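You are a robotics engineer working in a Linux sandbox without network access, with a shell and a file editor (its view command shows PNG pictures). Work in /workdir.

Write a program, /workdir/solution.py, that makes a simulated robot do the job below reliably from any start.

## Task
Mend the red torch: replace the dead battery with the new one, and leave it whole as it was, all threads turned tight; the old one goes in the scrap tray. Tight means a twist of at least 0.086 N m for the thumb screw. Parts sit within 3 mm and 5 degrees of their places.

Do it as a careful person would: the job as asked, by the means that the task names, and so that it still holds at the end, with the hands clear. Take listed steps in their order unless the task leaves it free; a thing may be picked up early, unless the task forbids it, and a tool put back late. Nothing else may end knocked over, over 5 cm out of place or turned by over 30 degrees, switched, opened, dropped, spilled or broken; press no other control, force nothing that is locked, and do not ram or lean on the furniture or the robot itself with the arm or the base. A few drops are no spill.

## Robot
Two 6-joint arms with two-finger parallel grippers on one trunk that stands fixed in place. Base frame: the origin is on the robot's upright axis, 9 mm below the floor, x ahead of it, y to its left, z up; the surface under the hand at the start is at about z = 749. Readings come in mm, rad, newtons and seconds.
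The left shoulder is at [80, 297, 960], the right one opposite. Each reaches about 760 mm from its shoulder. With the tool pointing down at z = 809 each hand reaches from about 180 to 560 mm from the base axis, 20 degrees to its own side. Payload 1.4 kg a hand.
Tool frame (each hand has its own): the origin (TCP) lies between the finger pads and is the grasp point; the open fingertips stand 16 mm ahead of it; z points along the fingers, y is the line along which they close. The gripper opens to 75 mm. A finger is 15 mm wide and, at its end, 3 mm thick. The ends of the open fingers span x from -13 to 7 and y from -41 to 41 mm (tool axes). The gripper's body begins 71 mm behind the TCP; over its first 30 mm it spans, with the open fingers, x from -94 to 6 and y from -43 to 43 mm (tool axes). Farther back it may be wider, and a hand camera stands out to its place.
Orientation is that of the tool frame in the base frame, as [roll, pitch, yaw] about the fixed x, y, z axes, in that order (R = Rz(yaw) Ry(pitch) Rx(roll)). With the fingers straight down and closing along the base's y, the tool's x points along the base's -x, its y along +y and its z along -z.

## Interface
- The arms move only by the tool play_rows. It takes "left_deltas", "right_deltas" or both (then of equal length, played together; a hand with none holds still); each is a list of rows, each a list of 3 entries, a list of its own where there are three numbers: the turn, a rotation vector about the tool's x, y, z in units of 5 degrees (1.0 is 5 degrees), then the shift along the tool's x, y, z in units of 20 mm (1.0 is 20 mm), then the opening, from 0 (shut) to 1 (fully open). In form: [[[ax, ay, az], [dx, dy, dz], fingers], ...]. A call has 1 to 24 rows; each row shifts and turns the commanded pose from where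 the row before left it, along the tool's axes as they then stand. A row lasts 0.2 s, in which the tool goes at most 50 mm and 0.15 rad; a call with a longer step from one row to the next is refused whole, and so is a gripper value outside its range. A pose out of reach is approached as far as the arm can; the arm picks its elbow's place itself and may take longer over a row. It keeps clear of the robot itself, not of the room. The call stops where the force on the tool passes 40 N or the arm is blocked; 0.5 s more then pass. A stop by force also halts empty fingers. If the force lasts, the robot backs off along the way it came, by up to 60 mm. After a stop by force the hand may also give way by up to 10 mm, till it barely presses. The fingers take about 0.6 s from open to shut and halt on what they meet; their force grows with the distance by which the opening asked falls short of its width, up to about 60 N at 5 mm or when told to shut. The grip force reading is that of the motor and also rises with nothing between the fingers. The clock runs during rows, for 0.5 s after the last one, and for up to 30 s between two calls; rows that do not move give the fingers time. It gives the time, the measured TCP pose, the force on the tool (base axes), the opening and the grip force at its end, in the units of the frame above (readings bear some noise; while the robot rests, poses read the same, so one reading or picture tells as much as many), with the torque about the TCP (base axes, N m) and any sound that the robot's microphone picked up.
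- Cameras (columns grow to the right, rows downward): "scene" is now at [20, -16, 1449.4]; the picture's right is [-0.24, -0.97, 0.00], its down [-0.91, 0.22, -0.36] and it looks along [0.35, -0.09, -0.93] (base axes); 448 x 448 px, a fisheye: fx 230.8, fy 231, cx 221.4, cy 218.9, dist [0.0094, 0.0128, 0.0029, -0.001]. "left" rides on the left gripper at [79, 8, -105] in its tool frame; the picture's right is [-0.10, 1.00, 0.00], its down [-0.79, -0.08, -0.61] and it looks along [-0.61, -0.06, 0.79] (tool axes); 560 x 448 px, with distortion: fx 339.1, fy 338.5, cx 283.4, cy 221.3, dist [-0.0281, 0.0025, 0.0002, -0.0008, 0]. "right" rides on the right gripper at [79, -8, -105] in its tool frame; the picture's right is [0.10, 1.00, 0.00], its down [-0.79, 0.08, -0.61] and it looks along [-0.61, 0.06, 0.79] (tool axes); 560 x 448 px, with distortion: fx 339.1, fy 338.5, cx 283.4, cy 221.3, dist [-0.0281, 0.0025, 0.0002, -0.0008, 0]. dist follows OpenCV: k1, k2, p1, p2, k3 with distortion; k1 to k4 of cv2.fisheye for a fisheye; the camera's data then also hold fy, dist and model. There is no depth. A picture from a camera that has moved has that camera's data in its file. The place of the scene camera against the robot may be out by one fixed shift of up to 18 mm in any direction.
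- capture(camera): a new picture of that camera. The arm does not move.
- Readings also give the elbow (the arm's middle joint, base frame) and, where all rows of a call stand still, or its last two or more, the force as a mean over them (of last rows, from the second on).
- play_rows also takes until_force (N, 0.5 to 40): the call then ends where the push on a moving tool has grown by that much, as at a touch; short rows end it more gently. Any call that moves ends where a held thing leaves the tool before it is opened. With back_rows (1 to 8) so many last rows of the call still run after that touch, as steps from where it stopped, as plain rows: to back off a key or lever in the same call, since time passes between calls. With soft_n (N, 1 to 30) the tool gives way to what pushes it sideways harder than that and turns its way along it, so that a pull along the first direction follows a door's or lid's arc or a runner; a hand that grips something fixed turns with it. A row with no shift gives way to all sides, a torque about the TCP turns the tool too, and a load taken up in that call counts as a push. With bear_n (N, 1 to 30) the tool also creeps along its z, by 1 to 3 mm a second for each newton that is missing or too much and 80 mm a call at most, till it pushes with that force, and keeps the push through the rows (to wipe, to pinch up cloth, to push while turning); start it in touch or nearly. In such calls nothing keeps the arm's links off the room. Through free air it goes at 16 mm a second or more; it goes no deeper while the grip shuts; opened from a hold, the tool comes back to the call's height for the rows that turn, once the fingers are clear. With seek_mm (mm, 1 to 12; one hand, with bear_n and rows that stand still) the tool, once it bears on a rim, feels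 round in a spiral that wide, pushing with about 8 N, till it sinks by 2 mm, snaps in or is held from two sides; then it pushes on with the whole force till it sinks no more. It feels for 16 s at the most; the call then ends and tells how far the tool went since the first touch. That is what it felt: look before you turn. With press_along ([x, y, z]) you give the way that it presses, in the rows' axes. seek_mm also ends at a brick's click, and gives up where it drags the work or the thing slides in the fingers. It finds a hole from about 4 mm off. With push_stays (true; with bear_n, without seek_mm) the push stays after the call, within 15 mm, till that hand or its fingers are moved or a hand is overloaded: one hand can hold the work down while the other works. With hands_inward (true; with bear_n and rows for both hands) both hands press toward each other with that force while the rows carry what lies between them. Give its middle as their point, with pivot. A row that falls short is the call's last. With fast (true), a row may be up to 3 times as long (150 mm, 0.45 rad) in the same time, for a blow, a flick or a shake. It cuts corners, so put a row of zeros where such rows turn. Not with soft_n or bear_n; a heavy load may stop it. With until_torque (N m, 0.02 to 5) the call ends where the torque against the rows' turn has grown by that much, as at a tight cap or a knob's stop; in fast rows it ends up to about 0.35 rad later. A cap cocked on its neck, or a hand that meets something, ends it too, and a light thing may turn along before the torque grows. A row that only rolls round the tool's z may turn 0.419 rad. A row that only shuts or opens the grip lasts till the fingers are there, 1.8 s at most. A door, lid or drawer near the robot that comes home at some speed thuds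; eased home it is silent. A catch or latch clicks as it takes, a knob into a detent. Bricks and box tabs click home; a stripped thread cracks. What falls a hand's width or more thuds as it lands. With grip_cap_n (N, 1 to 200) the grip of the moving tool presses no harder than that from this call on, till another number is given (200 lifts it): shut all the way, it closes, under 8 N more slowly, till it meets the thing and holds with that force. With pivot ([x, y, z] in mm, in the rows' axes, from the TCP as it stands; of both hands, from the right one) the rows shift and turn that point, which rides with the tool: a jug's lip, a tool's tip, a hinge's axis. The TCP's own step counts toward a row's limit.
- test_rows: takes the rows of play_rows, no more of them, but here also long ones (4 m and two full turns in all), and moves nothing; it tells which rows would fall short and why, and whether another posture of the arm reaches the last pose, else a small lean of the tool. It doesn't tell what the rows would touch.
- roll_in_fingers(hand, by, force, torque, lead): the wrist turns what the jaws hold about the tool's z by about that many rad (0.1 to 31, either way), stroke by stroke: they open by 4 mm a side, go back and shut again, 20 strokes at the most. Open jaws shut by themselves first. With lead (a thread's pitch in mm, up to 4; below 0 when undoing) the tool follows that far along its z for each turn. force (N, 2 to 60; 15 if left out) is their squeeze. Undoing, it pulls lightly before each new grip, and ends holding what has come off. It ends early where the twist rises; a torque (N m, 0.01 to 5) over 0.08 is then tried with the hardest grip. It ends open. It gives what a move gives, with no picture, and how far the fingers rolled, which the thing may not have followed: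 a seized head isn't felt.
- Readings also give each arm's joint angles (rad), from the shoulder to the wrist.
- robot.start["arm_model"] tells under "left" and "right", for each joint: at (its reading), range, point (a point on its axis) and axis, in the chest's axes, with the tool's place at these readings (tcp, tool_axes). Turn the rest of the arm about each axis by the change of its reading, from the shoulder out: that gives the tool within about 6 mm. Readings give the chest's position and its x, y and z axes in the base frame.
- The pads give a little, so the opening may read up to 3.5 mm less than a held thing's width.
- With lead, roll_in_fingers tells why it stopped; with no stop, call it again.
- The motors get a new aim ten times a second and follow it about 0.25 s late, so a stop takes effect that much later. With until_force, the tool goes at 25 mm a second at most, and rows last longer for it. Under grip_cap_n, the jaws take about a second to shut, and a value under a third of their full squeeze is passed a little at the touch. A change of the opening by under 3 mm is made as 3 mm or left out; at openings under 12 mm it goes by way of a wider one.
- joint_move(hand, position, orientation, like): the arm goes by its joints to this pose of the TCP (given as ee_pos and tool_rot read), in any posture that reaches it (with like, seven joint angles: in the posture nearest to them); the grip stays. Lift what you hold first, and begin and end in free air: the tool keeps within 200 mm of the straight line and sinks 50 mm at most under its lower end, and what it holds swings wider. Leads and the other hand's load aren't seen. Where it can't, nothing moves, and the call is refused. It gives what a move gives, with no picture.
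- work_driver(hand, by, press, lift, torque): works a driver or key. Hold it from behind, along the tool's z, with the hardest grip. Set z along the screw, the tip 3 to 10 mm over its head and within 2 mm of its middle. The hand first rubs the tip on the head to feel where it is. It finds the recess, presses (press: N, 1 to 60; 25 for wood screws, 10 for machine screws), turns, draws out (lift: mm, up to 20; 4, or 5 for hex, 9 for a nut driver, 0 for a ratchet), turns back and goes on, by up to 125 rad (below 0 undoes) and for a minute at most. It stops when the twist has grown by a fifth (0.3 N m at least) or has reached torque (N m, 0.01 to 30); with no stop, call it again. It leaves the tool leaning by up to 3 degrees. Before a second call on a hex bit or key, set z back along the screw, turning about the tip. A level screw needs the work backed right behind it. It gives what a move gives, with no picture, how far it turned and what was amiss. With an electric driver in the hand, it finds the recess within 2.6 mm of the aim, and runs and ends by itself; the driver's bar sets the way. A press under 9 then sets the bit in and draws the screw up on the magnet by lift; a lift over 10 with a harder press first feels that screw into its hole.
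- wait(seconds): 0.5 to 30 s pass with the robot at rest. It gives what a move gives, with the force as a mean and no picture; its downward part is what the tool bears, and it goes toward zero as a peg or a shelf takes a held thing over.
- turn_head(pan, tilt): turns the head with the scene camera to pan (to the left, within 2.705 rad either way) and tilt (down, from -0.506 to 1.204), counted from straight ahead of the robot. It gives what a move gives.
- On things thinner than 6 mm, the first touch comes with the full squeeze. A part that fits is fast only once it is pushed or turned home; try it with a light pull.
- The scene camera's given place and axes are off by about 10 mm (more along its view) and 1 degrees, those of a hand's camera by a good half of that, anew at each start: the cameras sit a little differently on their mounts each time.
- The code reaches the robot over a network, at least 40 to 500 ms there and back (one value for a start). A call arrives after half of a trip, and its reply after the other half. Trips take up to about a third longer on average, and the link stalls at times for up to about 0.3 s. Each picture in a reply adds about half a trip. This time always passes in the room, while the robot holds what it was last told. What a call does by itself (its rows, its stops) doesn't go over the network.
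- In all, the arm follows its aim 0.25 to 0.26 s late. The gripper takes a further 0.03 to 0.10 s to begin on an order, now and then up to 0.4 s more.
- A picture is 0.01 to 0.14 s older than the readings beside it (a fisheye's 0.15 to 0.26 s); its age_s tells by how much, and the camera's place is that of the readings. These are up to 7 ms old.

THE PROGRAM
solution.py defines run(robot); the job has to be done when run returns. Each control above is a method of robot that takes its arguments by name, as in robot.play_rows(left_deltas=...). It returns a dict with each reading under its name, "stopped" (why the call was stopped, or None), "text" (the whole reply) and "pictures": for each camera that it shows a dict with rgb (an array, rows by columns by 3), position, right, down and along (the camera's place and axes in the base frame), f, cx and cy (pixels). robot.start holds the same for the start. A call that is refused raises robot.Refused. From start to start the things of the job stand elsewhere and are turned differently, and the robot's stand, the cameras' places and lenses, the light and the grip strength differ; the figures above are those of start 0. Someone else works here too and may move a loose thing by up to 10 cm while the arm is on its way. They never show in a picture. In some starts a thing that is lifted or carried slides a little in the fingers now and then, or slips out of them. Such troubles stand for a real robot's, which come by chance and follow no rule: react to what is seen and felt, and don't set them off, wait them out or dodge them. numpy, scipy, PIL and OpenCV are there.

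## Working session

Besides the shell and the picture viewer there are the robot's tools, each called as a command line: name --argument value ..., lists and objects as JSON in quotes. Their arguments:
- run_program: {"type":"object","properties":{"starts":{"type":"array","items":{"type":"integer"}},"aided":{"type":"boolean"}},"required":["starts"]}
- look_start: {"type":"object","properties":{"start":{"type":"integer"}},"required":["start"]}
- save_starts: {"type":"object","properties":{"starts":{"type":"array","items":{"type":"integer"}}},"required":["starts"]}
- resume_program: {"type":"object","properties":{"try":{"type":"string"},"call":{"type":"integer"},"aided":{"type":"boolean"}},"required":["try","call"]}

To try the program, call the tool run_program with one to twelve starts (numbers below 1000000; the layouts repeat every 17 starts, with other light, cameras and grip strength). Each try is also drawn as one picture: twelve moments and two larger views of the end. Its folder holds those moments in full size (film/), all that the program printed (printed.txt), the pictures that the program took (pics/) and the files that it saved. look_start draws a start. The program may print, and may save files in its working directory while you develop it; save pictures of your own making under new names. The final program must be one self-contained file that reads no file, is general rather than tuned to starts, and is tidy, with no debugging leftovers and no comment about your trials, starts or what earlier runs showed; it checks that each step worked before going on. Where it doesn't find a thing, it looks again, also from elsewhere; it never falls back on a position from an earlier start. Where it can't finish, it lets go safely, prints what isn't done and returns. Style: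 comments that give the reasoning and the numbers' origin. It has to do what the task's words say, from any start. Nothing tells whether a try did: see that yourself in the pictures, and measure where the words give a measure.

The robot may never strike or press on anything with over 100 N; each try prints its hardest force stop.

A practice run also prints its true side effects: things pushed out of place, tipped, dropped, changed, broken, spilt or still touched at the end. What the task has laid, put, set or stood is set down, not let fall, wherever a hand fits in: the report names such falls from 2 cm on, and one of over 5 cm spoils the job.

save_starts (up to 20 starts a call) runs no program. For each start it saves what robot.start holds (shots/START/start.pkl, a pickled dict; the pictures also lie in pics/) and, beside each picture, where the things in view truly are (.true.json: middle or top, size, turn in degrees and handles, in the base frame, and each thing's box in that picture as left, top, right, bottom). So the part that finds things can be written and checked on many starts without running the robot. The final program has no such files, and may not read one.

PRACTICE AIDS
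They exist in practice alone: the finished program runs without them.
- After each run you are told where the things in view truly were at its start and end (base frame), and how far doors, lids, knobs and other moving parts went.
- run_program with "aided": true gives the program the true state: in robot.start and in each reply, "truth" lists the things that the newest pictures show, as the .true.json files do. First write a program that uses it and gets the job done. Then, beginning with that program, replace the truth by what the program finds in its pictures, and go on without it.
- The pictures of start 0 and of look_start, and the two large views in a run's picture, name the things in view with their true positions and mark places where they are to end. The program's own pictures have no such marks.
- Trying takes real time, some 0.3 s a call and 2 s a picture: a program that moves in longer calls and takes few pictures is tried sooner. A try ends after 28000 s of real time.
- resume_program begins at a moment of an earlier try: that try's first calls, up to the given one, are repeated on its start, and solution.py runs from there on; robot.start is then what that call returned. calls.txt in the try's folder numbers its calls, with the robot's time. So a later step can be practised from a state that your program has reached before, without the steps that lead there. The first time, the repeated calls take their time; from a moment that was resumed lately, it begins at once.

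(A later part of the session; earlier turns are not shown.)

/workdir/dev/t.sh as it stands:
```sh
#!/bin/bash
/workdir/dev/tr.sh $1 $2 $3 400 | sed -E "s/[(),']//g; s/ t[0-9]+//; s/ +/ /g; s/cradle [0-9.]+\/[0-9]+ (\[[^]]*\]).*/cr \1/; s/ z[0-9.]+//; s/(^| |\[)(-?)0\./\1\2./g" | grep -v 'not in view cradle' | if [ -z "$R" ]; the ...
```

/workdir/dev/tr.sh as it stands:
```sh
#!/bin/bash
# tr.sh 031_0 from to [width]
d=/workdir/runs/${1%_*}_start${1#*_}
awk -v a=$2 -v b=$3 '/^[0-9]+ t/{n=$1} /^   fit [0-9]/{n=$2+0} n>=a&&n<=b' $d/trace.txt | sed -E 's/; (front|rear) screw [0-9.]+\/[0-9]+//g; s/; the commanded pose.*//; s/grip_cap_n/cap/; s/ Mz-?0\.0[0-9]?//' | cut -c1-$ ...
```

```bash
cd /workdir && dev/t.sh 088_615 330 372 260; grep -a SNAP runs/088_start615/trace.txt; ls runs/088_start615 | head -80
```

```text
 fit 330l .98 body .98/262 [-.0 -.1 .4 .2 .3 -.0]
 fit 330l .97 cr [.2 -.2 -.2 -.0 -.0 -.1]
 spot keeper .52 [12 49 11 -2 l90]
 spot keeper .72 [79 44 32 17 l92]
331 L16 tip[-279.1 105.2 228.6] push[.2 .5 -2.3] o74.9 g0 
332 R17 tip[40.1 4.1 114.3] push[.1 -.6 .7] o74.9 g0 
 fit 333r .82 body .82/181 [-7.8 -2.1 -.6 -.5 .3 -.1]
 fit 333r .84 cr [.1 -.8 -.4 -.1 -.1 .1]
 spot keeper .50 [59 91 0 -10 l0]
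 spot keeper .53 [68 12 56 171 l23]
334 R17 tip[261.4 -476.2 225.5] push[.2 .2 -.9] o74.9 g0 
335 L15 tip[14.1 70.4 133.1] push[-.4 .1 .4] o74.9 g0 
 fit 336l .98 body .98/231 [-7.2 -1.1 .2 -.2 .1 -.0]
 fit 336l .97 cr [.3 -.6 .1 -.1 -.0 .0]
 spot keeper .49 [126 253 22 92 l90]
 spot keeper .63 [116 255 21 60 l94]
337 L15 tip[-281.1 103.2 227.1] push[.2 .3 -1.6] o74.9 g0 
338 R17 tip[58.6 9.6 112.2] push[-.3 -1.3 1.2] o74.9 g0 
 fit 339r .83 body .83/171 [-6.7 1.0 -1.7 -1.5 .9 .1]
 fit 339r .83 cr [1.3 -.7 -.6 -.1 -.1 -.1]
 spot keeper .34 [123 110 -0 45 l0]
 spot keeper .54 [52 67 4 -155 l59]
340 R17 tip[263.1 -472.7 223.9] push[.0 .1 -.1] o74.9 g0 
341 L16 tip[-3.8 107.4 133.2] push[-.1 -.0 .4] o74.9 g0 
 fit 342l .88 body .88/221 [.3 -1.1 1.1 .6 1.0 -.4]
 fit 342l .90 cr [.2 1.7 -.7 .3 .0 .1]
 spot keeper .58 [-6 80 12 0 l91]
 spot keeper .66 [-23 85 41 3 l87]
343 L16 tip[-282.5 104.3 229.2] push[.4 .6 -2.8] o74.9 g0 
344 R16 tip[18.6 6.6 114.4] push[.2 -.9 .6] o74.9 g0 
 fit 345r .88 body .88/260 [4.9 -.9 -.8 -.3 .4 .2]
 fit 345r .89 cr [-1.2 .1 -.3 .0 .1 -.0]
 spot keeper .39 [82 100 5 48 l0]
 spot keeper .65 [72 -28 16 173 l78]
346 R17 tip[267.5 -473.0 228.3] push[.4 .5 -2.4] o74.9 g0 
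347 L13 tip[-38.8 87.0 132.6] push[-.1 .1 .3] o74.9 g0 
 fit 348l .97 body .97/278 [.6 -.5 .1 -.0 .1 -.4]
 fit 348l .97 cr [.3 -.7 -.2 -.1 -.0 .0]
 spot keeper .58 [42 113 0 38 l0]
 spot keeper .72 [66 34 42 -163 l88]
349 L13 tip[-280.3 102.4 228.0] push[.3 .3 -2.2] o74.9 g0 
350 R17 tip[2.9 5.7 116.5] push[.2 .0 .1] o74.9 g0 
 fit 351r .86 body .86/189 [-8.0 -1.4 -1.1 .2 .1 -.1]
 fit 351r .79 cr [-.1 -.6 -.2 -.1 -.0 -.0]
 spot keeper .31 [121 112 0 -178 l0]
 spot keeper .32 [139 192 10 179 l26]
352 R17 tip[262.2 -475.0 224.9] push[.0 .3 -.5] o74.9 g0 
353 L16 tip[118.3 72.8 112.1] push[-.5 .2 .7] o74.9 g0 
 fit 354l 1.00 body 1.00/34 [-21.2 1.4 -.1 -1.9 .2 -.6]
 fit 354l 1.00 cr [-.0 .0 -.0 .0 -.0 -.0]
 spot keeper .64 [188 76 -3 26 l0]
 spot keeper .67 [181 75 3 26 l5]
355 L16 tip[-281.3 102.9 226.5] push[.2 .2 -1.1] o74.9 g0 
356 R17 tip[174.6 .9 115.8] push[-.1 -.4 .5] o74.9 g0 
 fit 357r .16 NO body .16/64 [-11.6 -3.0 -.8 -.9 .1 -.3]
 fit 357r .00 NO cr [.0 .0 .0 .0 .0 .0]
 fit 357r .00 NO cr [.0 .0 .0 .0 .0 .0]
 spot keeper .40 [182 21 -0 66 l0]
 spot keeper .53 [173 13 6 66 l68]
358 R16 tip[263.9 -470.8 226.6] push[.3 .3 -1.3] o74.9 g0 
359 L17 tip[-35.1 -129.0 134.6] push[.1 .1 1.1] o74.9 g0 
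 fit 360l .94 body .94/164 [-7.0 -.8 -.5 -1.1 -.6 -.6]
 fit 360l .97 cr [.9 -1.4 -.2 -.2 -.1 -.1]
 spot keeper .69 [145 -86 17 67 l90]
 spot keeper .71 [-0 -246 18 78 l78]
 fit 360l .72 keeper .72/37 [.0 2.0 -.6 1.1 .0 -.0]
Trying to snap the keeper on: the keeper has tipped over.
 > at plan < plan_or_drag < reach_for < fetch < bring_in < lay_in < fit_keeper
== SNAP 360 trouble 1289 s
361 Ljoint_move tip[-35.7 -128.0 134.8] push[.1 .0 .7] o74.9 g0 
362 Rjoint_move tip[263.8 -470.2 226.7] push[.3 .0 -.9] o74.9 g0 
 > plan keeper right 0 0 0 10 0 2 -184 45 -144
363 L17 tip[-278.7 105.0 228.8] push[.3 .5 -2.4] o74.9 g0 
364 R20 tip[143.4 -81.7 71.1] push[.2 .1 -.2] o29.2 g0 
 fit 365r .82 cr [.8 -.8 -1.5 -.1 -.2 .1]
 fit 365r .24 NO keeper .24/77 [1.5 -5.4 1.9 -1.0 .0 .5]
 spot keeper .59 [192 -84 11 -178 l90]
 spot keeper .80 [205 -84 29 -2 l34]
366 R16 tip[132.6 -141.2 125.7] push[.1 -.0 .5] o74.9 g0 
 fit 367r .85 body .85/153 [6.6 1.3 -.3 -2.1 .6 -.4]
 fit 367r .90 cr [.1 -.7 -.7 -.1 -.1 .1]
 spot keeper .69 [66 -30 3 -8 l0]
 spot keeper .85 [72 -43 22 -6 l44]
 fit 367r .81 keeper .81/42 [-.3 .5 -.5 -2.5 -.1 .3]
Trying to snap the keeper on: no hand can take the keeper from where it is to where it has to go.
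 > at plan < plan < plan_or_drag < reach_for < fetch < set_right < recover
== SNAP 367 trouble 1357 s
368 Ljoint_move tip[-278.4 105.0 228.7] push[.1 .3 -1.5] o74.9 g0 
369 Rjoint_move tip[132.2 -141.4 125.9] push[.1 -.0 .3] o74.9 g0 
Trying to snap the keeper on: no hand can take the keeper from where it is to where it has to go.
 > at plan < plan < plan_or_drag < reach_for < fetch < set_right < recover
== SNAP 369 trouble 1367 s
370 Ljoint_move tip[-278.4 105.0 228.7] push[.1 .3 -1.3] o74.9 g0 
371 Rjoint_move tip[132.2 -141.2 125.8] push[.2 .0 -.4] o74.9 g0 
Trying to snap the keeper on: no hand can take the keeper from where it is to where it has to go.
 > at plan < plan < plan_or_drag < reach_for < fetch < set_right < recover
== SNAP 371 trouble 1370 s
dev_trouble:2716 < attempt:2622 < work:2629 < main:2733 < run:2727
== SNAP 371 end 1370 s
== SNAP 24 1 torch, the tray and the new battery (77 s)
== SNAP 96 2 front screw out (246 s)
== SNAP 163 3 rear screw out (396 s)
== SNAP 184 4 cover off (432 s)
== SNAP 203 5 side lamp out (461 s)
== SNAP 227 6 battery's keeper off (495 s)
== SNAP 258 7 dead battery in the scrap tray (566 s)
== SNAP 298 8 new battery (619 s)
== SNAP 360 trouble (1289 s)
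== SNAP 367 trouble (1357 s)
== SNAP 369 trouble (1367 s)
== SNAP 371 trouble (1370 s)
== SNAP 371 end (1370 s)
calls.txt
film
film.png
fit_0002.jpg
fit_0003.jpg
fit_0004.jpg
fit_0007.jpg
fit_0009.jpg
fit_0011.jpg
fit_0014.jpg
fit_0016.jpg
fit_0018.jpg
fit_0021.jpg
fit_0024.jpg
fit_0026.jpg
fit_0028.jpg
fit_0036.jpg
fit_0044.jpg
fit_0049.jpg
fit_0054.jpg
fit_0059.jpg
fit_0064.jpg
fit_0069.jpg
fit_0075.jpg
fit_0079.jpg
fit_0083.jpg
fit_0086.jpg
fit_0088.jpg
fit_0096.jpg
fit_0099.jpg
fit_0101.jpg
fit_0106.jpg
fit_0112.jpg
fit_0118.jpg
fit_0123.jpg
fit_0130.jpg
fit_0135.jpg
fit_0141.jpg
fit_0146.jpg
fit_0149.jpg
fit_0154.jpg
fit_0163.jpg
fit_0165.jpg
fit_0167.jpg
fit_0174.jpg
fit_0175.jpg
fit_0178.jpg
fit_0184.jpg
fit_0186.jpg
fit_0188.jpg
fit_0194.jpg
fit_0195.jpg
fit_0197.jpg
fit_0203.jpg
fit_0205.jpg
fit_0207.jpg
fit_0219.jpg
fit_0221.jpg
fit_0227.jpg
fit_0229.jpg
fit_0231.jpg
fit_0236.jpg
fit_0238.jpg
fit_0247.jpg
fit_0248.jpg
fit_0251.jpg
fit_0252.jpg
fit_0258.jpg
fit_0260.jpg
fit_0262.jpg
fit_0269.jpg
fit_0274.jpg
fit_0288.jpg
fit_0298.jpg
fit_0300.jpg
fit_0302.jpg
fit_0305.jpg
fit_0308.jpg
fit_0311.jpg
fit_0314.jpg
```

```bash
cd /workdir && wc -l src/*.py && cat src/55_seeing.py
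```

```text
   119 src/10_geometry.py
    67 src/15_kinematics.py
   107 src/20_shapes.py
   157 src/25_models.py
   304 src/30_pictures.py
   196 src/40_belief.py
   310 src/50_arms.py
   259 src/55_seeing.py
   189 src/60_planning.py
   273 src/70_handling.py
   171 src/80_screws.py
   146 src/85_opening.py
   143 src/87_closing.py
   100 src/88_recovery.py
    71 src/90_job.py
  2612 total
# ---------------------------------------------------------------------------------------------
# Finding the things and keeping track of them
# ---------------------------------------------------------------------------------------------

LYING = spread([1, 1, 0.3], [0.3, 0.3, 1])  # how well a thing just set down on the bench is known
SEATED = spread(0.05, 0.05)


class Bench:
    """Which points round the cradle have been seen to be bare bench, and where leaflets stand on it."""

    def __init__(self):
        self.grid = np.stack(np.meshgrid(np.arange(-440, 301, 10.0), np.arange(-300, 401, 10.0), [0.0]), -1)[:, :, 0]
        self.votes = np.zeros(self.grid.shape[:2])
        self.leaflets = []
        self.kept = []  # outlines that are kept free for setting the batteries down on their way

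    def note(self, belief, picture):
        view = belief.pose(picture.camera)
        X = apply(inv(view), self.grid)
        pixels = picture.project(X)
        seen = picture.shows(pixels) & (X[..., 2] > 20)
        seen[seen] = np.isinf(cast(belief.scene(view), unit(X[seen]))[0])
        # Most of what lies near the cradle is bench. Shadows change its brightness but not its hue.
        near = seen & (norm(self.grid) < 220)
        if near.sum() > 100:
            colour = np.log(picture.sample(pixels) + 5)
            colour -= np.median(colour[near], axis=0)
            alike = (np.ptp(colour, axis=-1) < 0.14) & (np.abs(colour.mean(-1)) < 0.7)
            self.votes += seen * np.where(alike, 1, -1)

    def cells(self, points):
        cell = np.clip(np.rint((points - self.grid[0, 0])[..., :2] / 10) + 1, 0, np.array(self.votes.shape[::-1]) + 1)
        return cell[..., 1].astype(int), cell[..., 0].astype(int)

    def rule_out(self, T):
        """Keeps a place from being chosen again."""
        self.votes[norm((self.grid - T[:3, 3])[..., :2]) < 25] = 0

    def find_leaflets(self):
        """A leaflet shows as a long straight edge behind the torch, with bare bench before it and
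        beside its corners. The bench has room for two."""
        poses = np.array([shift(x, y) @ turn("z", yaw) for x in range(-620, 261, 10) for y in range(90, 330, 6)
                          for yaw in range(-24, 25, 3)])
        marks = np.array(list(itertools.product(range(-245, 246, 10), range(-25, 46, 10), [0])))
        signs = np.where((np.abs(marks[:, 0]) < 210) & (marks[:, 1] > 0), -1, 1)
        votes = np.pad(np.clip(self.votes, -2, 2) / 2, 1)
        scores = np.concatenate([votes[self.cells(apply(some, marks))] @ signs for some in np.array_split(poses, 50)])
        self.leaflets = []
        while scores.max() > 60 and len(self.leaflets) < 2:  # a corner alone scores about 80, a whole edge 300
            self.leaflets.append(poses[scores.argmax()])
            scores[np.abs(poses - self.leaflets[-1])[:, 0, 3] < 420] = 0

    def from_leaflets(self, points):
        """A lower bound on each point's distance from the nearest leaflet."""
        gaps = np.full(points.shape[:-1], np.inf)
        for T in self.leaflets:
            gaps = np.minimum(gaps, (apply(inv(T), points) @ LEAFLET.planes[:, :3].T + LEAFLET.planes[:, 3]).max(-1))
        return gaps

    def clearance(self, points, taken):
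        """The distance from each point to the nearest that is taken or isn't known to be bare."""
        bare = np.pad(np.uint8(self.votes > 0), 1)
        bare[self.cells(taken)] = 0
        return 10 * cv2.distanceTransform(bare, cv2.DIST_L2, 5)[self.cells(points)]

    def cluttered(self, points):
        """Whether each point has been seen to be over something that has no model, or off the bench."""
        return np.pad(self.votes, 1)[self.cells(points)] < -1


def add(belief, name, shape, T, sigma, parent="cradle"):
    belief.put(name, T, sigma, parent)
    belief.shape[name] = shape


def see(arm, knocked=False):
    """Takes a picture and fits the torch and what is fixed to the bench to it."""
    belief, picture = arm.belief, arm.look()
    if knocked:
        guesses = [belief.pose("body")] + [shift(x, 0, SPLIT) for x in range(0, 90, 14)]
        belief.refit(picture, "body", guesses, spread([5, 2, 1], [2, 1, 2]))
    names = ["cradle", "block", "body"]
    names += [name for name in ("cover", "clip", *SCREWS) if belief.rides_on(name, ["body"])]
    if belief.fit(picture, names) < 0.45:
        # In a posture unlike those seen so far the arm may be further off than the filter expects.
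        before = belief.cov.copy()
        belief.loosen(arm.hand, spread(6, 1))
        if belief.fit(picture, names, 0.55) < 0.55:
            belief.cov = before
    return picture


def jolted(belief):
    """The torch lies loose in its cradle: a touch can slide it along, or roll it a little."""
    x, doubt = belief.pose("body")[0, 3], spread([2, 1, 0.1], [0.8, 0.1, 0.6])
    if x < 20:  # its tail is between the cradle's cheeks
        belief.put("body", shift(x, 0, SPLIT), doubt, "cradle")
    else:
        belief.loosen("body", doubt)


def rest_pose(arm):
    """The arm drawn in and swung away from the other one, as far as the wall allows."""
    yaws = yaw_of(arm.base) + SIDE[arm.hand] * np.arange(25, -31, -5)
    poses = np.array([shift(*arm.shoulder[:2], 240) @ turn("z", yaw) @ shift(275) @ pointing(0, 15) for yaw in yaws])
    return poses[np.minimum(arm.room(poses), 8).argmax()]


def rest(arm):
    if norm((arm.pose - rest_pose(arm))[:3, 3]) > 40:
        arm.travel(rest_pose(arm), None if arm.held else FULL_OPENING)


def go(arm, T, jaws=None):
    """Travels with the other arm out of the way."""
    rest(arm.rig.other(arm))
    arm.travel(T, jaws)


def add_torch(belief):
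    add(belief, "body", BODY, shift(0, 0, SPLIT), spread([1, 1, 0.1], [0.5, 0.1, 0.5]))
    for name in ("cover", "lamp", "keeper", "dead battery"):
        add(belief, name, PARTS[name].shape, PARTS[name].seat, SEATED, "body")
    add(belief, "clip", CLIP, CLIP_SEAT, spread(0.3, 0.3), "cover")
    for name, T in SCREWS.items():
        add(belief, name, SCREW, T, spread(0.2, 0.1), "cover")
    # The block for the screws belongs to the same fixture as the cradle. The pictures have to bear this out.
    add(belief, "block", BLOCK, shift(-209.5, 95, 0), spread([2, 2, 0.2], [0.1, 0.1, 1]))


def find_torch(rig):
    """Finds the torch in the hand cameras, turning the hands to either side if need be."""
    belief = rig.belief
    pictures = [arm.look() for arm in rig.arms]
    for arm, picture in zip(rig.arms, pictures):
        # The fingers in a picture tell how the camera sits on its mount.
        belief.fit(picture, [arm.hand], shapes=[gripper(arm.hand, arm.opening, True)])

    def views():
        yield from pictures[::-1]
        for swing, arm in itertools.product((35, -70, 35), rig.arms):
            arm.move(arm.pose @ turn("z", swing))
            yield arm.look()

    for picture in views():
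        view = belief.pose(picture.camera)
        plane = inv(view) @ shift(0, 0, 740)  # the bench is within about 10 mm of that height
        score, seen = ranked(detect(picture, plane, WHOLE_TORCH, ((200, 750), (-450, 500)), belief.scene(view),
                                    spread([6, 6, 10], [2, 2, 3]), 3))[0]
        if score > 0.68:  # by chance, up to half of a model's edges find some edge in a picture
            T = view @ seen
            add(belief, "cradle", CRADLE, shift(*T[:3, 3]) @ turn("z", yaw_of(T)), spread(40, [0.05, 0.05, 10]), None)
            if belief.fit(picture, ["cradle"], shapes=[WHOLE_TORCH], near=[seen]) > 0.6:
                return add_torch(belief)
            del belief.shape["cradle"]
            belief.put("cradle", np.eye(4), spread(0, 0))
    raise Trouble("the torch is nowhere in sight")


def survey(rig):
    """Looks at the torch from several sides with each hand, which calibrates the arms."""
    belief = rig.belief
    for arm in rig.arms:
        rig.bench.note(belief, see(arm))
    for arm in rig.arms[::-1]:
        for point, distance, swing in (((-60, -90, 0), 360, -40), ((-90, -60, 0), 340, 35), ((-20, 0, 50), 210, 0)):
            go(arm, arm.view(np.array(point), distance, swing=swing))
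            rig.bench.note(belief, see(arm))
        if belief.sigma("body", arm.hand)[:3].max() > 1.5:
            raise Trouble(f"the {arm.hand} camera can't make out the torch")
        rig.bench.find_leaflets()


def standing(shape, T):
    """The turn T, shifted so that the shape is centred on the origin and touches z = 0."""
    X = np.vstack([solid.points for solid in placed(shape, T) if solid.outline])
    return shift(*-(X.min(0) + np.ptp(X, axis=0) * [0.5, 0.5, 0])) @ T


def label_side(picture, seen):
    """The new battery has the same outline upside down. Returns the turn, none or a half, that
    puts its red terminal where the picture has it, or None if its faces are seen edge on."""
    def evidence(twin):
        T = seen @ twin
        terminal = apply(T, TERMINAL)
        facing = ramp(-unit(terminal) @ T[:3, 2], 0.1, 0.4)
        column, row = np.clip(picture.project(terminal), 4, picture.size - 5).round().astype(int)
        return facing * (min(picture.fits[RED, row - 2:row + 3, column - 2:column + 3].max(), 0.6) - 0.3)

    worse, better = sorted((np.eye(4), shift(0, 0, 28.5) @ turn("x", 180)), key=evidence)
    return better if evidence(better) - evidence(worse) > 0.15 else None


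def spot(rig, picture, name, shape, around, fallen=False):
    """Searches a picture for a thing near the pose 'around'. One that has fallen may lie on any
    face or lean, on the bench, in the torch or on top of it."""
    belief = rig.belief
    view = belief.pose(picture.camera)
    others = belief.scene(view, [other for other in belief.shape if belief.rides_on(other, [name])])
    region = around[:2, 3:] + (160 if fallen else 250) * BOTH

    def plausible(score, T):
        """A thing rests on something, nothing sinks into the bench or a battery, and what lay flat
        seldom tips. Of two ways round that look alike, the one that it had is likelier."""
        gap = min(shape.gap(apply(inv(T) @ P, other.skin)) for other, P in others)
        height = apply(view @ T, shape.points)[:, 2].min()
        score *= ramp(min(gap, height), 60, 6) * ramp(min(gap if "battery" in name else 0, height), -35, -5)
        score *= 0.87 if lies_flat(around) and not lies_flat(view @ T) else 1
        return score + 0.03 * (inv(around) @ view @ T)[0, 0], T

    def search(postures, heights, doubt, count):
        return ranked(plausible(score, T @ P) for P in postures for height in heights
                      for score, T in detect(picture, inv(view) @ shift(0, 0, height), Shape(placed(shape, P)),
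                                             region, others, doubt, count))

    faces = [np.eye(4)] + [standing(shape, turn(*how)) for how in (("x", 90), ("y", 90), ("y", -90)) if fallen]
    score, seen = search(faces, [0], spread([4, 4, 2], [1, 1, 5]), 6)[0]
    dev_spot(name, [(score, view @ seen)])  #DEV
    face = max(faces, key=lambda P: P[2, :3] @ (view @ seen)[2, :3])
    foot = view @ seen @ inv(face)
    T, doubt = shift(*foot[:2, 3]) @ turn("z", yaw_of(foot)) @ face, LYING * [8, 8, 1, 1, 1, 4]
    if fallen and score < 0.85:
        leans = [(0, roll) for roll in range(-60, 91, 30)] + list(itertools.product((-20, 20), (0, 90)))
        postures = [standing(shape, turn("y", pitch) @ turn("x", roll)) for pitch, roll in leans]
        matches = search(postures, (0, 22, 44), spread([4, 4, 8], 7), 3)  # the bench, the bay's floor, the rim
        # A box at the wrong roll has much the same outline, so the best are tried at other rolls too.
        middle, seat = shift(*shape.skin.mean(0)), belief.pose("body", picture.camera) @ PARTS[name].seat
        guesses = [T @ middle @ turn("x", roll) @ inv(middle) for _, T in matches[:6] for roll in range(-60, 91, 30)]
        guesses += [seat @ shift(x, 0, z) for x in (-8, 0, 8) for z in (0, 6, 14)]
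        best = ranked(plausible(*try_pose(picture, shape, T, spread(5, 6), others)) for T in guesses)[0]
        dev_spot(name, [(best[0], view @ best[1])])  #DEV
        if best[0] > max(score + 0.05, 0.8):
            (score, seen), T, doubt = best, view @ best[1], spread(8, 5)
    twin = label_side(picture, seen) if shape is BATTERY and fallen else np.eye(4)
    # The more poses are tried, the better a wrong one fits, and a corner alone fits either way round.
    cut_off = not picture.shows(picture.project(apply(seen, shape.points))).all()
    if score < (0.78 if cut_off else 0.68 if fallen else 0.6) or twin is None:
        return False
    add(belief, name, shape, T @ twin, SEATED)
    belief.loosen(name, doubt, inv(face @ twin))
    explained = norm(rig.bench.grid - T[:3, 3]) < norm(shape.points).max() + 25
    rig.bench.votes[explained] = np.maximum(rig.bench.votes[explained], 0)
    return belief.fit(picture, [name], near=[seen @ twin]) > 0.5


def find(rig, name, shape, around, fallen=False):
    """Looks for a thing with both hands, first at 'around' from several sides, then all over the bench."""
    here = around[:3, 3] * [1, 1, 0]
    elsewhere = [np.array([x, y, 0.0]) for x in (-220, 0, 200) for y in (-130, 110)]
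    elsewhere.sort(key=lambda point: norm(point - here))
    for point, swing in [(here, swing) for swing in (0, 35, -35)] + [(point, 0) for point in elsewhere]:
        for arm in sorted(rig.arms, key=lambda a: norm(a.shoulder - point)):
            T = arm.view(point, 280 if fallen else 320, swing=swing)
            if not arm.held and arm.room(T) > 0:
                go(arm, T, FULL_OPENING)
                if spot(rig, see(arm, fallen), name, shape, shift(*(point - here)) @ around, fallen):
                    return
    raise Trouble(f"the {name} is nowhere in sight")
```

```bash
cd /workdir && cat src/70_handling.py
```

```text
# ---------------------------------------------------------------------------------------------
# Taking parts up and setting them down
# ---------------------------------------------------------------------------------------------

PADS = shift(-1, 0, TIP - 4)  # where the pads bear on a part, in the tool frame


def lies_flat(T):
    """Whether a part at the pose T lies upright on the bench itself."""
    return lean_of(T) < 9 and T[2, 3] < 8


def off_seat(belief, name):
    return to_vector(inv(PARTS[name].seat) @ belief.pose(name, "body"))


def unmoved(arm, name):
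    """Looks whether a loose thing still is where it was, unless that is hidden from here. If it
    isn't, it is searched for."""
    rig, belief, shape = arm.rig, arm.belief, arm.belief.shape[name]
    before, picture = belief.pose(name), see(arm)
    view = belief.pose(picture.camera)
    X = apply(inv(view) @ before, shape.skin)
    shown = picture.shows(picture.project(X)) & (cast(belief.scene(view, [name]), unit(X))[0] > norm(X))
    if belief.rides_on(name, ["body"]) or name in PARTS and shown.mean() < 0.45:
        return True
    belief.loosen(name, LYING)
    fallen = not lies_flat(before)
    enough = (0.75 if fallen else 0.55) * 0.7 ** rig.false_alarms.count(name)
    seen = belief.fit(picture, [name], enough) >= enough or spot(rig, picture, name, shape, before, fallen)
    if not seen:
        find(rig, name, shape, before, name in PARTS)
    stayed = norm(to_vector(inv(before) @ belief.pose(name))) < 8
    if stayed and not seen:  # it shows poorly from here, so less is asked of the next look
        rig.false_alarms.append(name)
    return seen and stayed


def drag(name, arm, T, step):
    """Drags a loose part with the fingertips, which grip its top better than the bench does its foot."""
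    belief, push = arm.belief, 3 + 2 * PARTS[name].weight
    dev_say("drag", arm.hand, step[:2, 3], to_vector(T))  #DEV
    go(arm, raised(T, 35), 0)
    if unmoved(arm, name):
        arm.settle(raised(T, 6), 1)
        arm.press(T, -push * UP)
        arm.press(step @ T, push * (0.3 * unit(step[:3, 3]) - UP))
        arm.press(raised(step @ T, 10), 0 * UP, 12)
        belief.put(name, step @ belief.pose(name), 4 * LYING, "cradle")
        arm.move(raised(step @ T, 50))
        unmoved(arm, name)
        dev_true(name.split()[0])  #DEV


def plan_or_drag(rig, name, goals, care):
    """Plans a part's way. One that has got under the torch's handle or head, or to where the jaws
    don't get round it, is first dragged clear."""
    belief = rig.belief

    def plan_after(step):
        X = apply(inv(belief.pose("body")) @ step, belief.skin(name, "cradle"))
        with contextlib.suppress(Trouble):
            if min(BODY.gap(X + height * UP) for height in range(0, 41, 5)) > 4:
                return plan(rig, name, goals, care, moved=step)
        return []

    for _ in range(4):
        moves = plan_after(shift()) if lies_flat(belief.pose(name)) else plan(rig, name, goals, care)
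        if moves:
            return moves
        ways = list(itertools.islice(drags(rig, name), 12))
        if not ways:
            break
        drag(name, *next((way for way in ways if plan_after(way[2])), ways[0]))
    raise Trouble(f"no hand can take the {name} from where it lies to where it has to go")


def reach_for(rig, name, goals=None, care=1):
    """Plans a part's way and brings the open jaws round it. Returns the moves."""
    belief = rig.belief
    for _ in range(6):
        moves = plan_or_drag(rig, name, goals, care)
        arm, reach, _, _, part, jaws = moves[0]
        above = part.shape.points[:, 2].max() - part.grip[1] + 6
        go(arm, raised(belief.pose(name) @ reach, above + 28), jaws)
        if unmoved(arm, name):
            arm.move(raised(belief.pose(name) @ reach, above))
            if unmoved(arm, name):
                arm.settle(raised(belief.pose(name) @ reach, above), 2)
                arm.settle(belief.pose(name) @ reach, 1)
                return moves
    raise Trouble(f"the {name} doesn't stay where it is seen")


def holding(arm):
    """Whether the opening suits the held part's width, within the 3 mm that the pads give."""
    return abs(arm.opening - arm.held_width) < 3


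def take_hold(move, name, squeeze=None):
    """Shuts the jaws, which centre the part between them and turn it square."""
    arm, belief, part = move.arm, move.arm.belief, move.part
    arm.grip(0, squeeze or part.squeeze)
    for _ in range(2):
        if 0.4 < arm.opening - part.width < 10:  # friction holds it askew
            arm.grip(min(arm.opening + 6, FULL_OPENING))
            arm.grip(0)
    if abs(arm.opening - part.width) > 3:
        arm.grip(move.jaws)
        if belief.parent[name] == "cradle":
            arm.rig.lost.add(name)
        raise Trouble(f"the jaws didn't get hold of the {name}")
    kept = from_vector(to_vector(belief.pose(name, arm.hand) @ move.reach) * [1, 0, 1, 0, 1, 0])
    belief.put(name, kept @ inv(move.grasp), SEATED, arm.hand)
    belief.loosen(name, spread([1, 0.15, 0.8], [0.25, 0.6, 0.3]), move.grasp @ PADS)
    arm.held, arm.held_width, belief.load[arm.hand] = name, part.width, part.weight
    arm.rig.false_alarms.clear()


def watch(arm):
    """Looks at the torch and at how the held part sits in the fingers, where it may have slid."""
    belief, name = arm.belief, arm.held
    if not holding(arm):
        raise Trouble(f"the {name} has slipped out")
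    # Right over the body, the cover hides all of it but a glossy sliver, which would mislead a fit.
    hidden = name == "cover" and norm(belief.pose(name, "body")[:2, 3]) < 20
    picture = arm.look() if hidden else see(arm)
    pads, slide = inv(belief.value[name]) @ PADS, spread([1, 0, 1], [0, 1.5, 0])
    belief.loosen(name, 0.4 * slide, pads)
    enough = 0.7 if PARTS[name].weight > 1 else 0.4  # a heavy part swings far once it slides
    share = belief.fit(picture, [name], enough)
    if share < enough:
        guesses = [PADS @ turn("y", angle) @ inv(pads) for angle in range(-30, 31, 10)]
        if not belief.refit(picture, name, guesses, spread([3, 0.5, 3], [2, 4.5, 2]), pads, max(share + 0.12, 0.55)):
            belief.fit(picture, [name])


def open_jaws(arm, onto, sigma):
    """Opens the jaws with no strain left in the arm, so that the hand doesn't jump."""
    belief, name = arm.belief, arm.held
    belief.load[arm.hand] = 0.0
    arm.press(arm.pose, 0 * UP, 12)
    belief.attach(name, onto, sigma)
    arm.held = None
    arm.grip(min(arm.opening + RELEASE, FULL_OPENING))


def let_go(arm, onto, sigma):
    open_jaws(arm, onto, sigma)
    if abs(arm.pose[2, 1]) > 0.3:  # the part leans on the lower finger, which eases it down
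        arm.move(arm.pose @ shift(0, 0, -20), 3)
    arm.move(raised(arm.pose, 45))


def hand_gap(arm, place):
    """The room that the hand has with the held part at a place, the way the part now sits in the fingers."""
    T = place @ inv(arm.belief.value[arm.held])
    return Space(arm.rig, [arm.hand]).gap(apply(T, hand_points(arm.hand, round(arm.opening))))


def place_nearby(arm):
    """A free place on the bench where the hand can leave what it holds."""
    belief, name = arm.belief, arm.held
    places, cost = free_places(arm.rig, name, [])
    places = places @ as_it_lies(name, belief.pose(name))[1]
    tools = places @ inv(belief.value[name])
    cost += norm((tools - arm.pose)[:, :3, 3]) / 100 + 10 * ramp(arm.room(tools), 8, -20)
    cost += [10 * ramp(hand_gap(arm, place), 12, -4) for place in places]
    return places[cost.argmin()]


def lower(arm, goal, onto=None):
    """Carries the held part to a place on the bench, or in a thing, which may get moved meanwhile."""
    belief, name = arm.belief, arm.held
    place = inv(belief.pose(onto or "cradle")) @ goal
    for _ in range(4):
        if not onto and hand_gap(arm, place) < 0:  # the part has slid since the place was chosen
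            place = place_nearby(arm)
        go(arm, raised(belief.pose(onto or "cradle") @ place, 36 if onto else 20) @ inv(belief.value[name]))
        watch(arm)
        if unmoved(arm, onto) if onto else hand_gap(arm, place) >= 0:
            break
    T = belief.pose(onto or "cradle") @ place @ inv(belief.value[name])
    if arm.room(T) < -25:
        raise Trouble(f"the place for the {name} is out of reach")
    arm.move(raised(T, 8), 15)
    belief.load[arm.hand] = 0.0
    arm.press(raised(T, -2), -1.0 * UP)
    if apply(arm.pose - T, arm.point)[2] > 7:
        arm.rig.bench.rule_out(belief.pose(name))
        raise Trouble(f"something is in the way under the {name}")


def set_down(arm, goal, onto=None):
    name = arm.held
    lower(arm, goal, onto)
    let_go(arm, "cradle", LYING + spread(1, [1, 3, 1]))
    unmoved(arm, name)


def fetch(rig, name, goals=None, care=1, unseat=take_hold):
    """Takes a part up, by way of other places if need be, so that it can go to one of the goals.
    Returns that last move. 'unseat' takes it out of the torch."""
    for _ in range(6):
        move, *more = reach_for(rig, name, goals, care)
        (unseat if rig.belief.parent[name] == "body" else take_hold)(move, name)
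        if not more:
            return move
        set_down(move.arm, move.goal)
    raise Trouble(f"the {name} doesn't get to where it has to go")


class Fitting:
    """The held part on its way into a seat, which is given in the frame of another thing."""

    def __init__(self, arm, frame, seat):
        self.arm, self.belief, self.name, self.frame, self.seat = arm, arm.belief, arm.held, frame, seat

    def tool(self, height, x=0.0, y=0.0):
        """The tool's pose with the part that far from its seat."""
        return self.belief.pose(self.frame) @ shift(x, y, height) @ self.seat @ inv(self.belief.value[self.name])

    @property
    def offset(self):
        return (self.belief.pose(self.name, self.frame) - self.seat)[:3, 3]

    @property
    def height(self):
        return self.offset[2]

    def sink(self, height, within, twist=0):
        """Lowers the part to a height. The arm lands within about a millimetre; if the part
        catches on the way, it is rubbed lightly across the spot till it drops in."""
        self.arm.press(self.tool(height), 0 * UP, 3)
        caught = self.height
        dev_say("down", caught)  #DEV
        if caught > height + within:
            star = [r * turn("z", a + twist)[:2, 0] for a in (0, 60, 120) for r in (1, 2, 1, 0, -1, -2, -1, 0)]
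            self.arm.drive([(self.tool(caught, *2.5 * p), -1.1 * UP, None) for p in star])
            self.arm.press(self.tool(height), 0 * UP)
            dev_say("rubbed", self.height)  #DEV
        return self.height < height + within

    def enter(self, rim):
        """Brings the part over its seat and down past the height 'rim', where it can catch."""
        arm = self.arm
        go(arm, self.tool(rim + 22))
        watch(arm)
        for attempt in range(5):
            arm.settle(self.tool(rim + 5), 0.8)
            watch(arm)
            arm.settle(self.tool(rim + 3), 0.6)
            dev_say("hover", inv(self.seat) @ self.belief.pose(self.name, self.frame))  #DEV
            if self.height > rim + 9:
                raise Trouble(f"something is in the way of the {self.name}")
            if norm(self.offset[:2]) > 6:  # farther than the rubbing reaches
                continue
            # The first step is short, so that a part that catches isn't turned in the fingers.
            if all(self.sink(max(rim - depth, 1.5), 3.2, 25 * attempt) for depth in (5, 9)):
                return
            jolted(self.belief)
        raise Trouble(f"the {self.name} doesn't go in")


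def drawn_out(arm):
    """How far the held part is over its seat. A part that sticks brings the torch up with it."""
    belief = arm.belief
    belief.loosen("body", spread([2, 1, 4], [3, 3, 0.5]))
    see(arm)
    height = Fitting(arm, "body", PARTS[arm.held].seat).height
    dev_say("out", height, belief.pose("body"))  #DEV
    jolted(belief)
    return height
```

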